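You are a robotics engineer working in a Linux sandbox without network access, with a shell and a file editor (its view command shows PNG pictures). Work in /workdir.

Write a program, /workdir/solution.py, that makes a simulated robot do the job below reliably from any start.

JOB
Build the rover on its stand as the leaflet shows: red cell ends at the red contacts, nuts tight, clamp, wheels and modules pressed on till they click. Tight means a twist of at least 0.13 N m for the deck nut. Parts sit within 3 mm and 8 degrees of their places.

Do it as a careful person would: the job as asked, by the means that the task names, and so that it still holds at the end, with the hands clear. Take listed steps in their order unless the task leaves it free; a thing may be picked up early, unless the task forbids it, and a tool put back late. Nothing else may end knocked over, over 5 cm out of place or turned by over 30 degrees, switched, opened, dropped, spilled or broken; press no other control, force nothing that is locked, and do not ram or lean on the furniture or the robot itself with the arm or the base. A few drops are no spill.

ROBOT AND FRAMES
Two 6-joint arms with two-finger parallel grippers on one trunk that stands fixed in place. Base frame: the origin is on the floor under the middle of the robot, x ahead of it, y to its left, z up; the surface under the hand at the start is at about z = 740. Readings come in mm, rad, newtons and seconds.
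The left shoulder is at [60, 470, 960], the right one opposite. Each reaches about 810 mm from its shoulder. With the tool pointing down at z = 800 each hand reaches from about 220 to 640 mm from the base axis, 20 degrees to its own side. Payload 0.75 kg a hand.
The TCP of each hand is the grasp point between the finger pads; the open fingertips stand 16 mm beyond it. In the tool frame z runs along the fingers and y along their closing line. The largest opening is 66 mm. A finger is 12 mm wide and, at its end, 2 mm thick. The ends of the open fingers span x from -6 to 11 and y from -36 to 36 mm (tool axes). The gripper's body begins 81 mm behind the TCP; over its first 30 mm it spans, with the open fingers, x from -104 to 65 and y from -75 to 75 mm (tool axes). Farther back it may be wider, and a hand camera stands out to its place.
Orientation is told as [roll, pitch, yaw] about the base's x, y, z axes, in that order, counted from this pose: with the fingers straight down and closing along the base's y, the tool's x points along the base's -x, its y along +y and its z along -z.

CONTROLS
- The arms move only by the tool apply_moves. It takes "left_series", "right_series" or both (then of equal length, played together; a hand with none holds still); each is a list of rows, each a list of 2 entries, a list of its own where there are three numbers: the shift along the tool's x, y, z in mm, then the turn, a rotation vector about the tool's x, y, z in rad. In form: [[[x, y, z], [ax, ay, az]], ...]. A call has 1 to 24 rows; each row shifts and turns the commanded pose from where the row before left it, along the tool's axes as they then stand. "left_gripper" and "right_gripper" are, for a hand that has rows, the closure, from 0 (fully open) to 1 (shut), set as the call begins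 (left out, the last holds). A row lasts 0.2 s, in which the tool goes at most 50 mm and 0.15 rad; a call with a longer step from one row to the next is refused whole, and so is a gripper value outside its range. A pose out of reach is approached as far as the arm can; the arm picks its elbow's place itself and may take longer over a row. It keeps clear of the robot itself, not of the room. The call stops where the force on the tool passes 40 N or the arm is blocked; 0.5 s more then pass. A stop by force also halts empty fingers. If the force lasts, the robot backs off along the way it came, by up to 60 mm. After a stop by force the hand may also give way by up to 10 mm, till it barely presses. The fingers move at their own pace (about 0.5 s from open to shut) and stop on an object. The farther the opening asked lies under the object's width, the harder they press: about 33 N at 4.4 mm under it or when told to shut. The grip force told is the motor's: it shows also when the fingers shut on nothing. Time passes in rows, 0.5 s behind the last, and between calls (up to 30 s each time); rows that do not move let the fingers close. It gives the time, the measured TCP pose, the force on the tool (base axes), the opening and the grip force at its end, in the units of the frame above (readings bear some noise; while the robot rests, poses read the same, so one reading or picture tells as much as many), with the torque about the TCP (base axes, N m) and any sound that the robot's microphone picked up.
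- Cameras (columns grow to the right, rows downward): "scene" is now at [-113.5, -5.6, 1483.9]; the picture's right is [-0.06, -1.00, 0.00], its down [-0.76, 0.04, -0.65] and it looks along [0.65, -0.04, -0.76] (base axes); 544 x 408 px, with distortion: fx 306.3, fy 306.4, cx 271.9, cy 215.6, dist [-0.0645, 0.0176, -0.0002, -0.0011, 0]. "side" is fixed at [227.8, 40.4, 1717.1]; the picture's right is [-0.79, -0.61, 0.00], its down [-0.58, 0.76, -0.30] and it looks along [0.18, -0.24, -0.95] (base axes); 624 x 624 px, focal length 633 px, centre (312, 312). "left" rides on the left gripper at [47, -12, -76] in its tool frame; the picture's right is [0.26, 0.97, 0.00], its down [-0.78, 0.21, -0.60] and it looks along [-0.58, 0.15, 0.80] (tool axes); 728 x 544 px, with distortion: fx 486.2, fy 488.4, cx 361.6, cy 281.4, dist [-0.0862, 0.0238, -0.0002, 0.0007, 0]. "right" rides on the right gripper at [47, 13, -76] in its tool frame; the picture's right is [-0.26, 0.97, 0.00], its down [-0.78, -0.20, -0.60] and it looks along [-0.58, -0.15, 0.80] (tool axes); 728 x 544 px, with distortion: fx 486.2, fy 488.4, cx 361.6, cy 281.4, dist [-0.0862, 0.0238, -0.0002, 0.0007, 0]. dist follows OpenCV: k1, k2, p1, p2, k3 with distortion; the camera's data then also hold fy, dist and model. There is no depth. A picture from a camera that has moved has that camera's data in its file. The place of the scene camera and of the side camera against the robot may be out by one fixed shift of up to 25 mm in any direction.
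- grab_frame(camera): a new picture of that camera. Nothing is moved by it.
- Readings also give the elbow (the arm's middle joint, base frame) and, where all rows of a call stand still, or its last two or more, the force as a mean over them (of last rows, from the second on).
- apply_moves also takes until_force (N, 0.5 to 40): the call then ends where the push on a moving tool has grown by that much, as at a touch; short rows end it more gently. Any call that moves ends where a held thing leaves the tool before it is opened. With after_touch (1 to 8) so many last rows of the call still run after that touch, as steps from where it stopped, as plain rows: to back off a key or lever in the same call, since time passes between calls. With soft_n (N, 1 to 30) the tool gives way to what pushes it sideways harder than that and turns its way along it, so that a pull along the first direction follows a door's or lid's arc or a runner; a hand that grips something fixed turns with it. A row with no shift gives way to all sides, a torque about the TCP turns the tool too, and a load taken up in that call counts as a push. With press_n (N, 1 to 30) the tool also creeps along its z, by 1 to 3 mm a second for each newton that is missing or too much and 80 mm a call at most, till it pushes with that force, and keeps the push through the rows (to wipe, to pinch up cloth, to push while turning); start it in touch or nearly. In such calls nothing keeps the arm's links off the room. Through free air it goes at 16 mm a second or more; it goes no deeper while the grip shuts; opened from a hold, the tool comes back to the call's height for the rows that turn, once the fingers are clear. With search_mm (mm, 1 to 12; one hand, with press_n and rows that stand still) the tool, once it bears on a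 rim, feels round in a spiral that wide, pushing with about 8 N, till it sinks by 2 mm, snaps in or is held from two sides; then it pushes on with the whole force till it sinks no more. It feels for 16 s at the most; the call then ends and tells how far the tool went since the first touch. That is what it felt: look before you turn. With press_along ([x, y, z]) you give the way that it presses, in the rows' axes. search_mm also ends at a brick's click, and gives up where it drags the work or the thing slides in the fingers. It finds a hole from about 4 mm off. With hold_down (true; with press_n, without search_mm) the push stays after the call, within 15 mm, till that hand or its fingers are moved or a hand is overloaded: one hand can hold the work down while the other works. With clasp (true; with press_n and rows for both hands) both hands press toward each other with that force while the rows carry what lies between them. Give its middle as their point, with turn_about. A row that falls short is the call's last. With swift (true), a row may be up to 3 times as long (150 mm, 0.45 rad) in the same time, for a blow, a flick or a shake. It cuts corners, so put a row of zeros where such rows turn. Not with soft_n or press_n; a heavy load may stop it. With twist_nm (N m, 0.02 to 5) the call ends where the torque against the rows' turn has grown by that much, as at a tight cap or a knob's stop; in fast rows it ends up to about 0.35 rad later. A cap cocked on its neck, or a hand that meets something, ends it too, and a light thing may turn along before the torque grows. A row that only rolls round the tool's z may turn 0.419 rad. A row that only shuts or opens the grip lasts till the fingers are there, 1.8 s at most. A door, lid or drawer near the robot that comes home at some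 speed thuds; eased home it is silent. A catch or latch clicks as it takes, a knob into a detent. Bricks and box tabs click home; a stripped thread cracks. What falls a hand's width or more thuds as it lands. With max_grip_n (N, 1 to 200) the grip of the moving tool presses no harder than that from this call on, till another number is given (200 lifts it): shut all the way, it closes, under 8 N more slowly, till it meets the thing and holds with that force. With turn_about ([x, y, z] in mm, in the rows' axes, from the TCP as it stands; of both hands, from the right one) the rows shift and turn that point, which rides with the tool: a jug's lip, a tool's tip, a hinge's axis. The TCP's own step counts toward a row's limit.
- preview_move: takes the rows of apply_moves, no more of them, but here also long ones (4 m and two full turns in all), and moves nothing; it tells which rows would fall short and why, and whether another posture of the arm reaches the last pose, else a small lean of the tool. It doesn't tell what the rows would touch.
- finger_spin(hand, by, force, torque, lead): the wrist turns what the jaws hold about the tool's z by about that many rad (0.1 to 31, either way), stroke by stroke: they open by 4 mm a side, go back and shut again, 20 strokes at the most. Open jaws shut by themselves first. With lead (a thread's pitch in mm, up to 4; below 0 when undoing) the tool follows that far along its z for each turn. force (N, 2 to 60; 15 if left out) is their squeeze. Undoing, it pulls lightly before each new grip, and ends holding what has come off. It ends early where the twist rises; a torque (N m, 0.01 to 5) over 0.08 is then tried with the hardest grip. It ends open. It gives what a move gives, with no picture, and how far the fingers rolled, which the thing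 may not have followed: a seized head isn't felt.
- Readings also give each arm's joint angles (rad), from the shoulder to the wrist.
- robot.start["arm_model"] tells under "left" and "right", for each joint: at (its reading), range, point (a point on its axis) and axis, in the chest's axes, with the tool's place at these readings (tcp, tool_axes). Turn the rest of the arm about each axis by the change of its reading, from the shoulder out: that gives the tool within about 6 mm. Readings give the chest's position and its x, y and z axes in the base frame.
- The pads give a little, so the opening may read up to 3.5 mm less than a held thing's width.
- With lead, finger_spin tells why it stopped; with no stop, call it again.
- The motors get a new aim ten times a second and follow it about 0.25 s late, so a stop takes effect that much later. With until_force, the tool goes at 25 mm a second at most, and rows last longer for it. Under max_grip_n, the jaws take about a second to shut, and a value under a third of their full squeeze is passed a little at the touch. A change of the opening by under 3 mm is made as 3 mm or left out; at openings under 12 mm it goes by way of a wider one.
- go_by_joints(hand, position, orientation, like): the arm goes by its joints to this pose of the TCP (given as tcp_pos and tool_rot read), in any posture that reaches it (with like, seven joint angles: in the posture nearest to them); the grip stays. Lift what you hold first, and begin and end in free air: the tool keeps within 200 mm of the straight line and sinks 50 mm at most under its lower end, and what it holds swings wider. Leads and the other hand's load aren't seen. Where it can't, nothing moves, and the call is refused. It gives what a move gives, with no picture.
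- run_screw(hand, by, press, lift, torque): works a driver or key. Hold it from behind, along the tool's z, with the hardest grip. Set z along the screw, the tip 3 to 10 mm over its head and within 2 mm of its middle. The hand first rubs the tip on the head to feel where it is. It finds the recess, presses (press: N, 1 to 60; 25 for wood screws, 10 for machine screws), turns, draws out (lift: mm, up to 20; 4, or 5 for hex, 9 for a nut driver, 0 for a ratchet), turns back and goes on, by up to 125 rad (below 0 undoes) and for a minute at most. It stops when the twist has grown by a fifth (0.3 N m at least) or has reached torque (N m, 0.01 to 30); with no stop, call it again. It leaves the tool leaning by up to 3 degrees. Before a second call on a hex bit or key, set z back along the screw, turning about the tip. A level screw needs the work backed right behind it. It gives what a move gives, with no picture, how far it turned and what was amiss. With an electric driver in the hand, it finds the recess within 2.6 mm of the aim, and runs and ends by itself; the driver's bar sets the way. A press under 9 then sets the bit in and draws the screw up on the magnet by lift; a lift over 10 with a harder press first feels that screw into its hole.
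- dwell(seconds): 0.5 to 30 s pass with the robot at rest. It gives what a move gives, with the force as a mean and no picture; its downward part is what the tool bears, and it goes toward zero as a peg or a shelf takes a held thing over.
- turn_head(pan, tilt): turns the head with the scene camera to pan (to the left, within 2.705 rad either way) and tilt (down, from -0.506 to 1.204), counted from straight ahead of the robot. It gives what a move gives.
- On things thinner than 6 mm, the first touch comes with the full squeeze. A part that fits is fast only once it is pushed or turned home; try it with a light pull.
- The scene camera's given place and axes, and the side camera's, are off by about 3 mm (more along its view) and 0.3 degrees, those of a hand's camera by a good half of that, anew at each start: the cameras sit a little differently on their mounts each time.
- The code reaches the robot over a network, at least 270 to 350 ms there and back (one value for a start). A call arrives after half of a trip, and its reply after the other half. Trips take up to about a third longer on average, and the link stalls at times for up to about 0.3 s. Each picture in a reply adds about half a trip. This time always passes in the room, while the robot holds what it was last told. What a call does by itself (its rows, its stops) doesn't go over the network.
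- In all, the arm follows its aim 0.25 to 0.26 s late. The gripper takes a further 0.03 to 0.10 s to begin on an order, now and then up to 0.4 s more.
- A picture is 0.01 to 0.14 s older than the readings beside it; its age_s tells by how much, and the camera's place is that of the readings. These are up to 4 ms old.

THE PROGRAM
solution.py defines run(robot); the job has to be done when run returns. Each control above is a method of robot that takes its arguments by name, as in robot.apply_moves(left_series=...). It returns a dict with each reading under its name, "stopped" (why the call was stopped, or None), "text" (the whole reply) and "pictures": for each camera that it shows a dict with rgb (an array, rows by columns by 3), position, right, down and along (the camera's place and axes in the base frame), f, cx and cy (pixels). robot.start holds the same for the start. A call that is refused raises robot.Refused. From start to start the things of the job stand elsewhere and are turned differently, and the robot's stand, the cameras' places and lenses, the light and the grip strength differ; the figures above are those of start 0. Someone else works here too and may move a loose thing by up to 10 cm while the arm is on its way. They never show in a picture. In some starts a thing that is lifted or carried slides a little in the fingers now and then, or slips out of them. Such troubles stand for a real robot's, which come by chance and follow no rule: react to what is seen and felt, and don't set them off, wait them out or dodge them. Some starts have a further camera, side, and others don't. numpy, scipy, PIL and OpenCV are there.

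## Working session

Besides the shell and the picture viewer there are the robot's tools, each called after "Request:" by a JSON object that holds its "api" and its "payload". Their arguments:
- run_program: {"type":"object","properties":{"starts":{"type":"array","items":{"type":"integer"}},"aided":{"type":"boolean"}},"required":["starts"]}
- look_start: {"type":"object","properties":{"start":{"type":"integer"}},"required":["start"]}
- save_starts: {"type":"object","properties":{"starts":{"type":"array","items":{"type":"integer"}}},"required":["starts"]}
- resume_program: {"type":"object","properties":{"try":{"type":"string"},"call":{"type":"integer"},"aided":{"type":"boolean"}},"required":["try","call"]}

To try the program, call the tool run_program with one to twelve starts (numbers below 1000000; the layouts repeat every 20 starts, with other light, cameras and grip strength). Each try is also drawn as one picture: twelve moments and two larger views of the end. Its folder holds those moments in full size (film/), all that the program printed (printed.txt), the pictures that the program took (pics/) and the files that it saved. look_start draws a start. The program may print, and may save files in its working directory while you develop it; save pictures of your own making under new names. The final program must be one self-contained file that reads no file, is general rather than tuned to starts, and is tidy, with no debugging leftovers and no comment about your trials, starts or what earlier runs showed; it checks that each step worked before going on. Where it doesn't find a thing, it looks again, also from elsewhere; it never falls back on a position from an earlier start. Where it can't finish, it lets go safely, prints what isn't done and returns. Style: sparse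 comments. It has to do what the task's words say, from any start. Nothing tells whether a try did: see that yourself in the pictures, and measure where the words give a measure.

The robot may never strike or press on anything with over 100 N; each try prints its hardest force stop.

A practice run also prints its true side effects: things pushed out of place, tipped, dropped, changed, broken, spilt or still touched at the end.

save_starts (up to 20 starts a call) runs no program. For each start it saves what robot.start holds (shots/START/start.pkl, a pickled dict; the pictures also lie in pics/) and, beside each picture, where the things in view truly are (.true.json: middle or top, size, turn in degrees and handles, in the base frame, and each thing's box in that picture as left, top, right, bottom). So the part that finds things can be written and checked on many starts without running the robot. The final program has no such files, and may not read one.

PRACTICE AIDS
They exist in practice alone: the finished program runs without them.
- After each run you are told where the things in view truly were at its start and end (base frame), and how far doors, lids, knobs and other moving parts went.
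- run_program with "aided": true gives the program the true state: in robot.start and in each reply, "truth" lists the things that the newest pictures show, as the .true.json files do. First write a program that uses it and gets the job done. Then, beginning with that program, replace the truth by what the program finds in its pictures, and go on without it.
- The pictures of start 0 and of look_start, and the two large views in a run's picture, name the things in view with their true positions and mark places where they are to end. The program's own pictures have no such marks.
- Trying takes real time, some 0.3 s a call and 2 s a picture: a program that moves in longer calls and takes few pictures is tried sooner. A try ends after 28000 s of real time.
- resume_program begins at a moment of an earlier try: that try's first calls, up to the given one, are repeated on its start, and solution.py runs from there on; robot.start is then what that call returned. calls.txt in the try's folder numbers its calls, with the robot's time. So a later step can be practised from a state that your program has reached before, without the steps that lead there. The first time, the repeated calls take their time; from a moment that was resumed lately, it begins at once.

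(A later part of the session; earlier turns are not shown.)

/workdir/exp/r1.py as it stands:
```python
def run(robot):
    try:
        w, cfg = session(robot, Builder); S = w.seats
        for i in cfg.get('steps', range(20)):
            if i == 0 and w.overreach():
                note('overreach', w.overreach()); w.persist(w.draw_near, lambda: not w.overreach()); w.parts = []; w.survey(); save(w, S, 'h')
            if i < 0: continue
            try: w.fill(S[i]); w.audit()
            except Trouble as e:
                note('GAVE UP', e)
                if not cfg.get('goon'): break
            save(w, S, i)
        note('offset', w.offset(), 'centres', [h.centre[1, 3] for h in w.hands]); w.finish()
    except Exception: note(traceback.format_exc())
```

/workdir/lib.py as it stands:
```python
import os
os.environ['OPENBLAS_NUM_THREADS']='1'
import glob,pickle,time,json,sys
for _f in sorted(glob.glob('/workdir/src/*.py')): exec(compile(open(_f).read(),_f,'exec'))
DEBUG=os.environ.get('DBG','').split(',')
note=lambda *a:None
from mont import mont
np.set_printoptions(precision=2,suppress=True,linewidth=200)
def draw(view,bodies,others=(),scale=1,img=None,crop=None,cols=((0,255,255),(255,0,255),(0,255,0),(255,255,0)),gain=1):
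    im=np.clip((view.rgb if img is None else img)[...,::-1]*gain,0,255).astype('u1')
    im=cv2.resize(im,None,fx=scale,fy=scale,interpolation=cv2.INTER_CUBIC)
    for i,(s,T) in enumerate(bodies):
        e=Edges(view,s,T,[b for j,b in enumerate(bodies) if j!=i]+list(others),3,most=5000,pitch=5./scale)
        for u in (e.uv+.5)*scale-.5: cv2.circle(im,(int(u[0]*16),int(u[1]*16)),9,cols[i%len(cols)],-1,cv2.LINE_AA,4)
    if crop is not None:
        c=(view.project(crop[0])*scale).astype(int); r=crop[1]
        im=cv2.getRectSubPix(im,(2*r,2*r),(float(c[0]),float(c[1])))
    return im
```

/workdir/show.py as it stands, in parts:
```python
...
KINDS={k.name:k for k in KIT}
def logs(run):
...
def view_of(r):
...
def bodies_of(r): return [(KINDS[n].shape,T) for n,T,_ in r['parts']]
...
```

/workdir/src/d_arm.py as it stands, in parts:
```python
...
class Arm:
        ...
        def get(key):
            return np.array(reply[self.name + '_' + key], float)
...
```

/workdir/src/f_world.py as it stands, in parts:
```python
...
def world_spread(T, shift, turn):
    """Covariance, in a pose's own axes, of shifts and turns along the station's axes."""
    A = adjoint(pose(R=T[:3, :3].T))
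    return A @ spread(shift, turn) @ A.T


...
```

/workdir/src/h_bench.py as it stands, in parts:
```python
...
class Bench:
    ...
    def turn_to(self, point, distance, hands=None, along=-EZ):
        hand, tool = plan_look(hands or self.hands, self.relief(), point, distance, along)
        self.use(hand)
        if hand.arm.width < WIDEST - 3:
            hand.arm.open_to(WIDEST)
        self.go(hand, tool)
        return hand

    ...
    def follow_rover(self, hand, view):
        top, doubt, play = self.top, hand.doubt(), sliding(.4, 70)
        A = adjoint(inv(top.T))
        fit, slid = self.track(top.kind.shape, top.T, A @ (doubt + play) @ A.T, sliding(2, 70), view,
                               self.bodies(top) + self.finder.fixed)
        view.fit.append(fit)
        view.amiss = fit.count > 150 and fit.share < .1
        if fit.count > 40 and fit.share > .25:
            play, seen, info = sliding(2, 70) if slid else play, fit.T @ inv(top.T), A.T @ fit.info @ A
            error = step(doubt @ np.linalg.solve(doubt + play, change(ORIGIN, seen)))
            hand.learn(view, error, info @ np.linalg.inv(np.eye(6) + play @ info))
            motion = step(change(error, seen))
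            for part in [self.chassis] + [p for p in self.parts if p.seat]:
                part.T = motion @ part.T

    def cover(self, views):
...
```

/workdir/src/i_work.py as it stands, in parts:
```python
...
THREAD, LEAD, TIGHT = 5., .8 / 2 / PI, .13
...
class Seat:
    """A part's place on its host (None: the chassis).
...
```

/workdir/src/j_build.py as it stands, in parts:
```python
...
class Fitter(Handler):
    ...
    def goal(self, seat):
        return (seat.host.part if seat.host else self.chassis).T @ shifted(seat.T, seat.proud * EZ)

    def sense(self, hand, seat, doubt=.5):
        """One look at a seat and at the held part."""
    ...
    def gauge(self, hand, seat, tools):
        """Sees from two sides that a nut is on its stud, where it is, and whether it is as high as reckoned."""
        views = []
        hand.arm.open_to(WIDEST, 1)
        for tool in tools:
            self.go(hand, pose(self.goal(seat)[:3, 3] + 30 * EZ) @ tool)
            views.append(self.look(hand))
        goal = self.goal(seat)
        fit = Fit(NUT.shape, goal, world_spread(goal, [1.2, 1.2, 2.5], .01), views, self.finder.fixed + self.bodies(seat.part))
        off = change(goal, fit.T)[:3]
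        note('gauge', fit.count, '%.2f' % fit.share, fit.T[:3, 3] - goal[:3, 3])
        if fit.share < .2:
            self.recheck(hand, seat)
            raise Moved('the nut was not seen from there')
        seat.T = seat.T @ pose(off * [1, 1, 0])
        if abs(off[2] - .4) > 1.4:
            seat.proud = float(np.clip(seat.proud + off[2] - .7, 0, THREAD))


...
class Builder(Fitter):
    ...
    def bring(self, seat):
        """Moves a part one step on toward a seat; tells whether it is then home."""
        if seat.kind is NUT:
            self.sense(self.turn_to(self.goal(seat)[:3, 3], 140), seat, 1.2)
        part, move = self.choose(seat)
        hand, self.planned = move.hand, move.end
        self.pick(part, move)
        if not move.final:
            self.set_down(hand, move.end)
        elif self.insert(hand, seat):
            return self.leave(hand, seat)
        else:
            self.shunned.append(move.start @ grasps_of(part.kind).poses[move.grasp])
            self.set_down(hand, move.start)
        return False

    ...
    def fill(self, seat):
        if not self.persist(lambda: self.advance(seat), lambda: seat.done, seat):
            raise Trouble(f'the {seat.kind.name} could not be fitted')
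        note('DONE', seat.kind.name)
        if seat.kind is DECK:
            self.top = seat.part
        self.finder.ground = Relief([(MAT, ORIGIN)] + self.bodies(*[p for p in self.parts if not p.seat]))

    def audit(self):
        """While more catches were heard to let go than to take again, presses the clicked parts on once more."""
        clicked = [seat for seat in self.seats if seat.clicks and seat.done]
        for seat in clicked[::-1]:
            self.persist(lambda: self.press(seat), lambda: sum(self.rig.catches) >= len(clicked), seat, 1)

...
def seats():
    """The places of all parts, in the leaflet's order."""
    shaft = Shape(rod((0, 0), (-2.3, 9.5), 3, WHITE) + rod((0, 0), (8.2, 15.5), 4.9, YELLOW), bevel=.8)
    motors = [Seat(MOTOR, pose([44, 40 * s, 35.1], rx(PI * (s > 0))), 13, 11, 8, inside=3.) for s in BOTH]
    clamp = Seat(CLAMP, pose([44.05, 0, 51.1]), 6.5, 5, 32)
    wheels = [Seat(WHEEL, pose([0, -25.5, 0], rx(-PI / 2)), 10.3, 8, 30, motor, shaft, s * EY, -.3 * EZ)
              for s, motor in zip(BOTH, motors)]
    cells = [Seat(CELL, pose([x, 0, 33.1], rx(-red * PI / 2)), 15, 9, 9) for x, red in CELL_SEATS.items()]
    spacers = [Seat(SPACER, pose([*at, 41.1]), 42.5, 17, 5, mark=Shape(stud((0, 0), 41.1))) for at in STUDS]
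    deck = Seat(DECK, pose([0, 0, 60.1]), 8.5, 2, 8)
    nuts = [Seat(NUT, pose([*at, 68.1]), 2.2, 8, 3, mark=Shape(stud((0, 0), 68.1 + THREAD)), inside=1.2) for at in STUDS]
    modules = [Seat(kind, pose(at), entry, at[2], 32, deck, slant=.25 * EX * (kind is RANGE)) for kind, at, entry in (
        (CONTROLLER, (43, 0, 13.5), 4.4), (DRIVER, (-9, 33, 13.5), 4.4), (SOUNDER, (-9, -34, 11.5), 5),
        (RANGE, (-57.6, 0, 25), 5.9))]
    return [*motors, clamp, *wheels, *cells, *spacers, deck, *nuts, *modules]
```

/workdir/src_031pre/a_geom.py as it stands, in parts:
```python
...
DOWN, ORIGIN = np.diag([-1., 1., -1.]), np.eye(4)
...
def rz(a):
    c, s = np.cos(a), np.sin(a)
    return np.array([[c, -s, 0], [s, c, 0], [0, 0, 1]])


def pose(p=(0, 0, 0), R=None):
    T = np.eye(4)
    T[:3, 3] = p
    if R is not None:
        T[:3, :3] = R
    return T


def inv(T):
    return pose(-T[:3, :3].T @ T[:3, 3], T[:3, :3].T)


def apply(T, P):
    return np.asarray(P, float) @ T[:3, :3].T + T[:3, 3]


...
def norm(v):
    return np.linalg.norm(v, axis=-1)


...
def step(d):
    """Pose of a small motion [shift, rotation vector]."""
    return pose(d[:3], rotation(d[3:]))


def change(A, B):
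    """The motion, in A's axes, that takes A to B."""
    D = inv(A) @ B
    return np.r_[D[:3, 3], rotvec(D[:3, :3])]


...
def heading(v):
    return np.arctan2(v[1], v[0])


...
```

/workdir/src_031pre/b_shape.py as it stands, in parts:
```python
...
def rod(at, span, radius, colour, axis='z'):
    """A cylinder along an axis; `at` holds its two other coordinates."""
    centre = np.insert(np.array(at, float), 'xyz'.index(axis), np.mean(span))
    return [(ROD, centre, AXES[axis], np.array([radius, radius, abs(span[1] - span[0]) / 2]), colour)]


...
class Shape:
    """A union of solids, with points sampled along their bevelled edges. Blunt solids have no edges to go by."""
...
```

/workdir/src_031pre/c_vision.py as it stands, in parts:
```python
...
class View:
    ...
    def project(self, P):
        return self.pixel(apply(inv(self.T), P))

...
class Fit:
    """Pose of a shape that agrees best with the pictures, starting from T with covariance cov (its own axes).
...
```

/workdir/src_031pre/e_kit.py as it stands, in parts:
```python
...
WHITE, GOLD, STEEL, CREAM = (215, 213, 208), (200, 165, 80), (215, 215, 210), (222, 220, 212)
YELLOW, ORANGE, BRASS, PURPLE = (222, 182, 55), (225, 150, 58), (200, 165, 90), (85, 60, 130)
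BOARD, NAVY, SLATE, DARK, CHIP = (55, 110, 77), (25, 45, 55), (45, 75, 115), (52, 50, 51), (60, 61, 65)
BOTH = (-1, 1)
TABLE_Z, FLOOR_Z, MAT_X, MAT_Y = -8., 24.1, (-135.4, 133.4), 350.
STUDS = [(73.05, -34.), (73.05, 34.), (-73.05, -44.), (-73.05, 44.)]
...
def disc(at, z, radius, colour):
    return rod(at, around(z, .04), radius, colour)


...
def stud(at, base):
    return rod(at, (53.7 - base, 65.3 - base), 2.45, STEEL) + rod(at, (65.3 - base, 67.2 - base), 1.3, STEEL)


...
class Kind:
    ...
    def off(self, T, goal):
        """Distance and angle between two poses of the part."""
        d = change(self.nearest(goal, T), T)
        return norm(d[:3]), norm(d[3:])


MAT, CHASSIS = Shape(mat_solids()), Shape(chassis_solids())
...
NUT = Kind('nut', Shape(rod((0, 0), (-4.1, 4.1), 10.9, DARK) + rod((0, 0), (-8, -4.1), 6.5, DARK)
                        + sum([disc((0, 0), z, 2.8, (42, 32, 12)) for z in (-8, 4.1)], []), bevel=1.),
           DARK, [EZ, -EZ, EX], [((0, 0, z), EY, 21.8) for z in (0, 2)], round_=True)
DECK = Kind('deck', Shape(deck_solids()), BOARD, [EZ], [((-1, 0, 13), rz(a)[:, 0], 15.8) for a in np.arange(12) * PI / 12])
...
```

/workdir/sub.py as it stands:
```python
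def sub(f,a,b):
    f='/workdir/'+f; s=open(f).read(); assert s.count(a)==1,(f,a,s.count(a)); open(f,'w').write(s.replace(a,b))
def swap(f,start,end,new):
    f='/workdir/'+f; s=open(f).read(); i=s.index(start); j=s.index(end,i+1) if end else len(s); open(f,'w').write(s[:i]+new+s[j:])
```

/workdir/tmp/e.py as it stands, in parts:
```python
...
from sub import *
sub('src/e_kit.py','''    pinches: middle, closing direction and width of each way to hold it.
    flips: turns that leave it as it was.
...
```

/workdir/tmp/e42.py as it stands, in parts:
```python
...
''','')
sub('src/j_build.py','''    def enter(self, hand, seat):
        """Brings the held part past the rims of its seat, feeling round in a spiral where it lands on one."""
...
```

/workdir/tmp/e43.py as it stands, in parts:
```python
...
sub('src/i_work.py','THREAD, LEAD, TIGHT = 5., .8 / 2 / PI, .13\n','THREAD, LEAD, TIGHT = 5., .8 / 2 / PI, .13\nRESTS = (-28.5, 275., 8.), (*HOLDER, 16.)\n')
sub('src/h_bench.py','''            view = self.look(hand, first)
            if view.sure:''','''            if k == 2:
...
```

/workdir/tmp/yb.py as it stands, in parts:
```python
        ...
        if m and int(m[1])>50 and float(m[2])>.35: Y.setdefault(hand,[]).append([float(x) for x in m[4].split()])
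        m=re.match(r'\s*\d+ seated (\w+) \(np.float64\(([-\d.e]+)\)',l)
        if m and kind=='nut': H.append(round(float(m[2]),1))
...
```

View /workdir/tmp/m.png

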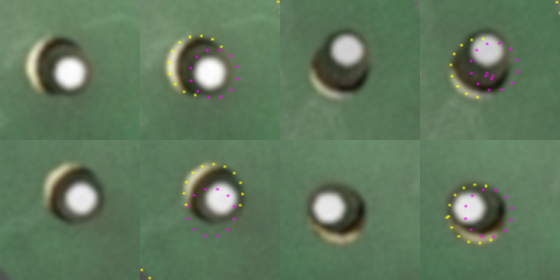

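```bash
cd /workdir && sed -n '/^class Edges/,/^class Fit/p' src/c_vision.py; sed -n '/^class Shape/,/^class Scene/p' src/b_shape.py
```

```text
class Edges:
    """The visible edge points of one placed shape, each with the like edges that lie near it in a picture."""
    KEPT, FINEST = 4, .28

    def __init__(self, view, shape, T, others, reach, most=900, pitch=4.):
        eye = view.T[:3, 3]
        P, along, owner, rank, inset = shape.edges(apply(inv(T), eye))
        to_camera = inv(view.T) @ T
        X = apply(to_camera, P)
        stride = np.maximum(1, np.round(pitch * X[:, 2] / view.focal[0] / shape.PITCH))
        keep = np.flatnonzero((X[:, 2] > 20) & (rank % stride == 0) & view.shows(view.pixel(X)))
        keep = keep[np.linspace(0, len(keep) - 1, min(len(keep), int(2.5 * most))).astype(int)]
        P, along, owner, inset = P[keep], along[keep], owner[keep], inset[keep]
        sight = apply(T, P) - eye
        far = norm(sight)
        side = np.cross(unit(sight), along @ T[:3, :3].T)
        good = norm(side) > .3
        side = unit(side) * (far / view.focal[0])[:, None]
        scene = Scene([(shape, T)] + list(others))
        thin = shape.kind[owner] == LINE
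        on_own, colours = thin, []
        for s in (-.35, .35, -.9, .9):
            hit, which, normal = scene.cast(eye, unit(sight + s * side))
            own = (which >= 0) & (scene.body[which] == 0) & (scene.index[which] == owner)
            good &= own | (hit > far - (1.5 if abs(s) < .5 else 6))
            on_own = on_own | own & (abs(s) < .5)
            colours.append(tones(shaded(scene, which, normal)))
        expect = np.where(thin[:, None], tones(shape.colour[owner]), colours[3]) - colours[2]
        good &= on_own & (norm(expect) > .1)
        keep = np.flatnonzero(good)
        keep = keep[np.linspace(0, len(keep) - 1, min(len(keep), most)).astype(int)]
        self.points, self.owner, thin, self.expect = (P + inset)[keep], owner[keep], thin[keep], expect[keep]
        X = apply(to_camera, self.points)
        self.uv = view.pixel(X)
        slope = np.stack([view.pixel(X + .01 * axis) - self.uv for axis in to_camera[:3, :3].T], -1) / .01
        tangent = unit(np.einsum('nij,nj->ni', slope, along[keep]))
        self.normal = np.c_[-tangent[:, 1], tangent[:, 0]]
        self.normal *= np.sign(np.einsum('ni,nij,nj->n', self.normal, slope, side[keep] @ T[:3, :3]))[:, None]
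        coarse = np.maximum(1, self.FINEST * view.focal[0] / X[:, 2:])
        pull = np.einsum('ni,nij->nj', self.normal / coarse, slope)
        self.normal *= coarse
        self.J = np.c_[pull, np.cross(self.points, pull)]
        self._search(view, tangent, thin, reach)

    def _search(self, view, tangent, thin, reach):
        s = np.arange(-reach - 4, reach + 5)
        across = self.uv[:, None] + s[:, None] * self.normal[:, None]
        rgb = sum(sample(view.rgb, across + k * tangent[:, None]) for k in (-1.5, 0, 1.5)) / 3
        tone = tones(rgb)

        def filtered(v):
            rise = v[:, 4:-2] - v[:, 2:-4] + .5 * (v[:, 5:-1] - v[:, 1:-5])
            return np.where(thin[:, None, None], 2 * v[:, 3:-3] - v[:, 6:] - v[:, :-6], rise)
        seen, plain = filtered(tone), filtered(rgb)
        size = norm(self.expect)[:, None]
        match = (seen * self.expect[:, None]).sum(2) / size
        mid = match[:, 1:-1]
        alike = np.maximum(mid, 0) / (norm(seen[:, 1:-1]) + 1e-6)
        merit = alike ** 2 * mid ** 2 / (mid ** 2 + (.04 + .15 * np.minimum(size, 1)) ** 2)
        merit *= (mid >= match[:, :-2]) & (mid > match[:, 2:]) & view.shows(across[:, 4:-4])
        best = np.argsort(-merit, 1)[:, :self.KEPT]
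        self.merit = np.take_along_axis(merit, best, 1)
        rows = np.arange(len(best))[:, None]
        a, b, c = ((plain[rows, best + k] * plain[rows, best + 1]).sum(2) for k in range(3))
        self.offset = best - reach + np.clip((a - c) / np.minimum(2 * (a - 2 * b + c), -1e-6), -.9, .9)


class Fit:
class Shape:
    """A union of solids, with points sampled along their bevelled edges. Blunt solids have no edges to go by."""
    PITCH = 1.2

    def __init__(self, solids, blunt=(), bevel=0.):
        self.kind, self.centre, self.axes, self.half, self.colour = (np.array(c) for c in zip(*solids, *blunt))
        self.sharp = np.arange(len(self.kind)) < len(solids)
        rows = [np.c_[np.full(len(e), i), np.arange(len(e)), e]
                for i in range(len(solids)) for e in self._edges(self.kind[i], self.half[i])]
        rows = np.vstack(rows)
        self.owner, self.rank = rows[:, 0].astype(int), rows[:, 1].astype(int)
        axes, self.bevel = self.axes[self.owner], np.minimum(bevel, .3 * self.half.min(1))[self.owner]
        self.points = self.centre[self.owner] + np.einsum('nij,nj->ni', axes, rows[:, 2:5])
        self.along, self.face_a, self.face_b = (np.einsum('nij,nj->ni', axes, rows[:, k:k + 3]) for k in (5, 8, 11))
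        P = np.vstack([self.corners(i) for i in range(len(self.kind))])
        self.hull = P[ConvexHull(P).vertices]

    def corners(self, i):
        rim = [(np.cos(t), np.sin(t)) for t in np.arange(24) * PI / 12]
        outline_ = rim if self.kind[i] == ROD else itertools.product((-1, 1), (-1, 1))
        return np.array([(x, y, z) for x, y in outline_ for z in (-1, 1)]) * self.half[i] @ self.axes[i].T + self.centre[i]

    def _run(self, half):
        n = int((2 * half - .8) / self.PITCH)
        return (np.arange(n) - (n - 1) / 2) * self.PITCH

    def _edges(self, kind, h):
        def pack(*columns):
            return np.hstack(np.broadcast_arrays(*columns))
        eye = np.eye(3)
        if kind == LINE:
            yield pack(np.outer(self._run(h[0]), EX), EX, EZ, EZ)
        elif kind == BOX:
            for k, a, b in itertools.product(range(3), (-1, 1), (-1, 1)):
                u, v = a * eye[k - 1], b * eye[k - 2]
                if h[k] > 1.1:
                    yield pack(np.outer(self._run(h[k]), eye[k]) + (u + v) * h, eye[k], u, v)
        else:
            t = np.linspace(0, 2 * PI, max(12, int(2 * PI * h[0] / self.PITCH)), endpoint=False)
            out = np.c_[np.cos(t), np.sin(t), 0 * t]
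            for end in (-1, 1) if h[2] > .1 else (1,):
                yield pack(out * h[0] + end * h[2] * EZ, np.cross(EZ, out), out, end * EZ)

    def edges(self, eye):
        """Points, tangents, owners and ranks of the edges that face an eye, and how their bevels shift them."""
        a, b = (((eye - self.points) * face).sum(1) for face in (self.face_a, self.face_b))
        share = np.where(np.minimum(a, b) > 0, .5, (a > b) == (a + b > 0))[:, None]
        inset = -self.bevel[:, None] * (share * self.face_a + (1 - share) * self.face_b)
        found = [[column[np.maximum(a, b) > 0] for column in (self.points, self.along, self.owner, self.rank, inset)]]
        for i in np.flatnonzero(self.sharp & (self.kind == ROD) & (self.half[:, 2] > 1.1)):
            e, r = (eye - self.centre[i]) @ self.axes[i], self.half[i, 0]
            if norm(e[:2]) > 1.5 * r:
                run = self._run(self.half[i, 2])
                for side in (-1, 1):
                    t = heading(e) + side * np.arccos(r / norm(e[:2]))
                    P = (np.outer(run, EZ) + [r * np.cos(t), r * np.sin(t), 0]) @ self.axes[i].T + self.centre[i]
                    found.append((P, 0 * P + self.axes[i][:, 2], np.full(len(P), i), np.arange(len(P)), 0 * P))
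        return [np.concatenate(c) for c in zip(*found)]


class Scene:
```

```bash
cd /workdir && cat > tmp/mk2.py <<'E'
from show import *
import re
def marks(base):
    old=Shape(stud((0,0),base))
    new=Shape(disc((0,0),67.2-base,1.5,WHITE), rod((0,0),(53.7-base,65.3-base),2.45,DARK)+rod((0,0),(65.3-base,67.15-base),1.5,DARK))
    both=Shape(rod((0,0),(53.7-base,65.3-base),2.45,(90,90,85))+rod((0,0),(65.3-base,67.15-base),1.5,(90,90,85))+disc((0,0),67.2-base,1.5,WHITE))
    return old,new,both
M=marks(0)
for run in sys.argv[1:]:
    L=logs(run); d=sorted(glob.glob('/workdir/runs/%s*'%run))[0]
    for l in open(d+'/out.txt'):
        m=re.match(r'\s*(\d+) mark',l)
        if not m: continue
        r=L[int(m[1])]; v=view_of(r); B=bodies_of(r)
        deck=[T for n,T,s in r['parts'] if n=='deck' and s]
        base=deck[0]@pose([0,0,-60.4]) if deck else r['chassis']
        aim=apply(r['tool'],[3,0,20]) if r['load'] else None
        i=min(range(4),key=lambda i: norm(apply(base,[*STUDS[i],66])-aim) if r['load'] else norm(v.project(apply(base,[*STUDS[i],66]))-v.middle))
        T=base@pose([*STUDS[i],0])
        if r['load']: B.append((KINDS[r['load'][0]].shape,r['load'][1]))
        out=[]
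        for s in M:
            f=Fit(s,T,world_spread(T,[.6,.6,.1],.001),[v],B+[(MAT,ORIGIN)],worth=40)
            out.append('%2d %.2f %s'%(f.count,f.share,(f.T-T)[:2,3]))
        if not all(o.startswith(' 0') for o in out): print(m[1],'nut' if deck else 'sp ',i,'held' if r['load'] else '    ',' | '.join(out))
E
./py tmp/mk2.py 033_start106 030_start104 030_start113
```

```text
560 nut 0      12 0.19 [-0.17  0.07] | 12 0.70 [ 0.46 -0.49] | 30 0.47 [ 0.55 -0.61]
682 nut 1      16 0.23 [-0.13  0.15] | 12 0.72 [0.33 0.48] | 33 0.43 [0.38 0.55]
851 nut 2      12 0.21 [-0.31 -0.03] | 12 0.76 [0.64 0.27] | 24 0.41 [0.66 0.27]
868 nut 2      12 0.39 [-0.32  0.  ] | 12 0.71 [0.69 0.34] | 28 0.43 [0.66 0.32]
881 nut 2 held 18 0.14 [-0.41  0.01] | 12 0.68 [0.78 0.26] | 34 0.44 [0.76 0.26]
1004 nut 3      12 0.32 [-0.22 -0.08] | 12 0.71 [0.75 0.39] | 32 0.47 [0.71 0.47]
1018 nut 3 held  9 0.41 [-0.07 -0.23] | 12 0.64 [0.7  0.43] | 29 0.44 [0.65 0.43]
353 sp  0 held 20 0.15 [-0.32 -0.01] |  8 0.00 [ 0.04 -0.  ] | 31 0.05 [-0.17  0.09]
366 sp  0 held 21 0.13 [-0.09  0.25] |  8 0.19 [ 0.05 -0.08] | 32 0.15 [-0.46  0.02]
404 sp  1 held 14 0.28 [0.02 0.09] |  0 0.00 [0. 0.] | 20 0.52 [-0.07  0.29]
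435 sp  2 held 13 0.34 [-0.31  0.12] |  0 0.00 [0. 0.] | 19 0.47 [-0.15 -0.04]
466 sp  3 held 13 0.30 [0.05 0.36] |  0 0.00 [0. 0.] | 19 0.54 [0.01 0.2 ]
551 nut 0 held 12 0.27 [0.08 0.32] | 12 0.51 [-0.37 -0.53] | 31 0.42 [-0.5  -0.52]
796 nut 1 held  0 0.00 [0. 0.] |  0 0.00 [0. 0.] | 19 0.70 [ 0.41 -0.71]
942 nut 2 held 14 0.48 [-0.12  0.3 ] |  0 0.00 [0. 0.] | 19 0.27 [-0.04  0.17]
490 sp  0 held  0 0.00 [0. 0.] |  0 0.00 [0. 0.] | 10 0.63 [-0.23 -0.17]
1005 nut 2 held  8 0.41 [ 0.01 -0.05] | 10 0.64 [0.61 0.51] | 24 0.52 [0.62 0.62]
```

```bash
cd /workdir && cat tmp/t3.py; ./py tmp/t3.py 030; ./py - <<'E'
from show import *
L=logs('033_start106')
for c,r in L.items():
    if 570<c<860 and r['truth']:
        print(c,[(t['middle'] if 'middle' in t else t, t.get('turn')) for t in r['truth'] if 'nut' in t['name'] and t['middle'][2]>790])
print(r['truth'][0])
E
```

```text
from show import *
import sys,re
for d in sorted(glob.glob('/workdir/runs/%s*'%sys.argv[1])):
    run=d.split('/')[-1]; L=logs(run); G=[];plan=None
    for l in open(d+'/out.txt'):
        w=l.split()
        if len(w)>2 and w[1]=='stroke' and w[2]=='plan': plan=(w[3][0],np.arccos(min(1,-float(re.findall(r'-?\d+\.\d*',l)[-1]))))
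        if len(w)>2 and w[1]=='gauge': G.append((int(w[0]),plan))
    S={}
    for c,plan in G:
        r=L[c]; p=apply(inv(r['base']),r['tool'][:3,3]); tr=[t for t in r['truth'] if 'nut' in t['name']]
        if not tr: continue
        t=min(tr,key=lambda t:norm((np.array(t['centre'])-p)[:2])); k=(r['tool'][0,3]>0,r['tool'][1,3]>0)
        S.setdefault(k,[]).append((plan,t['yaw'],t['centre'][2]))
    out=[]
    for k,v in S.items():
        out.append('%s%.1f z%d>%s: '%(*v[0][0],v[0][2],v[-1][2])+','.join('%.2f'%(.46*wrap(np.radians(v[0][1]-y)-38.2,PI)) for _,y,_ in v[1:5]))
    if out: print(run[4:],' | '.join(out))
start100 r0.0 z820>815.0: 0.04 | r0.3 z820>815.0: 0.45,0.07 | r0.0 z820>815.0: 0.03 | r0.0 z820>815.0: 0.36
start103 l0.4 z820>815.0: 0.11 | l0.0 z820>815.0: -0.01 | l0.0 z820>815.0: 0.61
start104 r0.0 z820>815.0: 0.02,0.02,0.02,0.02 | r0.2 z820>815.0: 0.06 | r0.0 z820>815.0: 0.04 | r0.0 z820>815.0: 0.03
start106 r0.5 z820>815.0: 0.10,0.10,0.12 | r0.7 z820>815.0: 0.11,0.11,0.15 | r0.0 z820>820.0: -0.23,-0.23,-0.23,-0.23
start107 r0.0 z820>815.0: 0.05,0.05,0.07 | l0.5 z820>815.0: 0.32,0.32,0.34 | r0.0 z820>815.0: 0.03 | l0.0 z820>815.0: 0.03
start108 r0.0 z820>815.0: 0.05 | r0.3 z820>815.0: 0.04 | r0.0 z820>815.0: 0.02 | r0.0 z820>815.0: 0.03,0.03,0.05
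start113 r0.5 z820>815.0: 0.40 | r0.8 z820>815.0: 0.29 | r0.0 z820>815.0: 0.06 | l0.0 z820>815.0: 0.07
start114 l0.6 z820>815.0: 0.08 | l0.3 z820>815.0: 0.04 | l0.0 z820>815.0: 0.04,0.04,0.04,0.07
start115 r0.0 z820>815.0: 0.10 | r0.4 z820>815.0: 0.35 | r0.0 z820>815.0: 0.56 | l0.0 z820>815.0: 0.07,0.07,0.07,0.48Traceback (most recent call last):
  File "<stdin>", line 5, in <module>
KeyError: 'middle'
```

```bash
cd /workdir && cat > tmp/e44.py <<'E'
from sub import *
sub('src/e_kit.py','''    return rod(at, (53.7 - base, 65.3 - base), 2.45, STEEL) + rod(at, (65.3 - base, 67.2 - base), 1.3, STEEL)
''','''    return (rod(at, (53.7 - base, 65.3 - base), 2.45, THREADED) + rod(at, (65.3 - base, 67.15 - base), 1.5, THREADED)
            + disc(at, 67.2 - base, 1.5, WHITE))
''')
sub('src/e_kit.py','''BOARD, NAVY, SLATE, DARK, CHIP = (55, 110, 77), (25, 45, 55), (45, 75, 115), (52, 50, 51), (60, 61, 65)
''','''BOARD, NAVY, SLATE, DARK, CHIP = (55, 110, 77), (25, 45, 55), (45, 75, 115), (52, 50, 51), (60, 61, 65)
THREADED = (90, 90, 85)
''')
sub('src/j_build.py','''Seat(NUT, pose([*at, 68.1]), 2.2, 8, 3, mark=Shape(stud((0, 0), 68.1 + THREAD)), inside=1.2)''','''Seat(NUT, pose([*at, 68.9]), 1.5, 8, 3, mark=Shape(stud((0, 0), 68.9 + THREAD)), inside=.9)''')
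sub('src/j_build.py','''        if abs(off[2] - .4) > 1.4:
            seat.proud = float(np.clip(seat.proud + off[2] - .7, 0, THREAD))''','''        if abs(off[2]) > 1.4:
            seat.proud = float(np.clip(seat.proud + off[2] - .3, 0, THREAD))''')
sub('src/j_build.py','''            self.top = seat.part
''','''            self.cover_chassis(seat)
''')
sub('src/j_build.py','''    def audit(self):''','''    def cover_chassis(self, seat):
        """From now on the rover is followed by its deck."""
        deck = self.top = seat.part
        seen = deck.T @ inv(self.goal(seat))
        self.shift_rover(pose(seen[:3, 3] * [1, 1, 0], rz(heading(seen[:, 0]))))
        deck.T = self.goal(seat)

    def audit(self):''')
sub('src/h_bench.py','''            motion = step(change(error, seen))
            for part in [self.chassis] + [p for p in self.parts if p.seat]:
                part.T = motion @ part.T
''','''            self.shift_rover(step(change(error, seen)))

    def shift_rover(self, motion):
        for part in [self.chassis] + [p for p in self.parts if p.seat]:
            part.T = motion @ part.T
''')
sub('src/j_build.py','''            self.sense(self.turn_to(self.goal(seat)[:3, 3], 140), seat, 1.2)''','''            self.sense(self.turn_to(self.goal(seat)[:3, 3], 140), seat, .9)''')
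E
PYTHONPATH=. python3 tmp/e44.py; ./py - <<'E'
from show import *
for run in sorted(glob.glob('/workdir/runs/030_*')):
    L=logs(run.split('/')[-1]); out=[]
    for c,r in L.items():
        d=[T for n,T,s in r['parts'] if n=='deck' and s]
        if d: out.append(change(r['chassis'],d[0])*[1,1,1,1e3,1e3,1e3])
    if out: print(run[-8:],out[-1])
E
grep -h -A0 "inspect" runs/030_start1{00,04,07,08}/out.txt | sed 's/np.float64//g; s/array//g; s/  */ /g' | awk '{print}' | cut -c1-170 | head -5
```

```text
start100 [ 0.35  0.26 60.41 -4.17 -0.95  5.81]
start103 [ 0.33 -0.2  60.55  0.95  1.17  4.25]
start104 [ 0.76  0.44 60.48 -0.14  0.44  0.48]
start106 [-0.96  1.17 60.52 -2.6   0.12 -3.47]
start107 [ 0.69 -0.74 60.55 -1.05  0.66 -0.74]
start108 [-0.63  0.51 60.56 -2.66 -0.6  -4.6 ]
start113 [-0.05 -0.13 60.57 -1.36  0.87  3.64]
start114 [-0.39 -0.03 60.51  0.94  1.04 -7.26]
start115 [-0.76  0.7  60.49 -0.55  0.99 -1.7 ]
 96 inspect (118, (0.55), ([-0.2 , -0.46, -0.11, 2.53, -2.64, -0.07])) (118, (0.67), ([ -0.12, -0.34, 0.16, 35.31, -16.93, -2.61]))
--
133 inspect (138, (0.55), ([-0.66, 0.32, 0.1 , 0.81, 3.45, -0.33])) (142, (0.56), ([-1.73, 0.99, -3.02, 2.24, 48.1 , 5.38]))
--
178 inspect (210, (0.6), ([ 0.06, -0.14, 0.24, -1.47, 3.14, 8.42])) (209, (0.81), ([ 0.25, 0.7 , 2.75, 29.13, 35.14, 6.04]))
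```

```bash
cd /workdir && cat > tmp/e45.py <<'E'
from sub import *
sub('src/j_build.py','''        seen = deck.T @ inv(self.goal(seat))
        self.shift_rover(pose(seen[:3, 3] * [1, 1, 0], rz(heading(seen[:, 0]))))
        deck.T = self.goal(seat)
''','''        level = pose([*deck.T[:2, 3], seat.T[2, 3]], rz(heading(deck.T[:, 0])))
        self.shift_rover(level @ inv(self.goal(seat)))
        deck.T = level
''')
sub('src/j_build.py','Seat(DECK, pose([0, 0, 60.1]), 8.5, 2, 8)','Seat(DECK, pose([0, 0, 60.5]), 8.2, 2, 8)')
E
PYTHONPATH=. python3 tmp/e45.py; echo '{}' > exp/cfg.json; python3 build.py exp/dev.py exp/r1.py; python3 -c "import solution"; df -h /workdir | tail -1
```

```text
/dev/vda        252G   17G   65G  21% /
```

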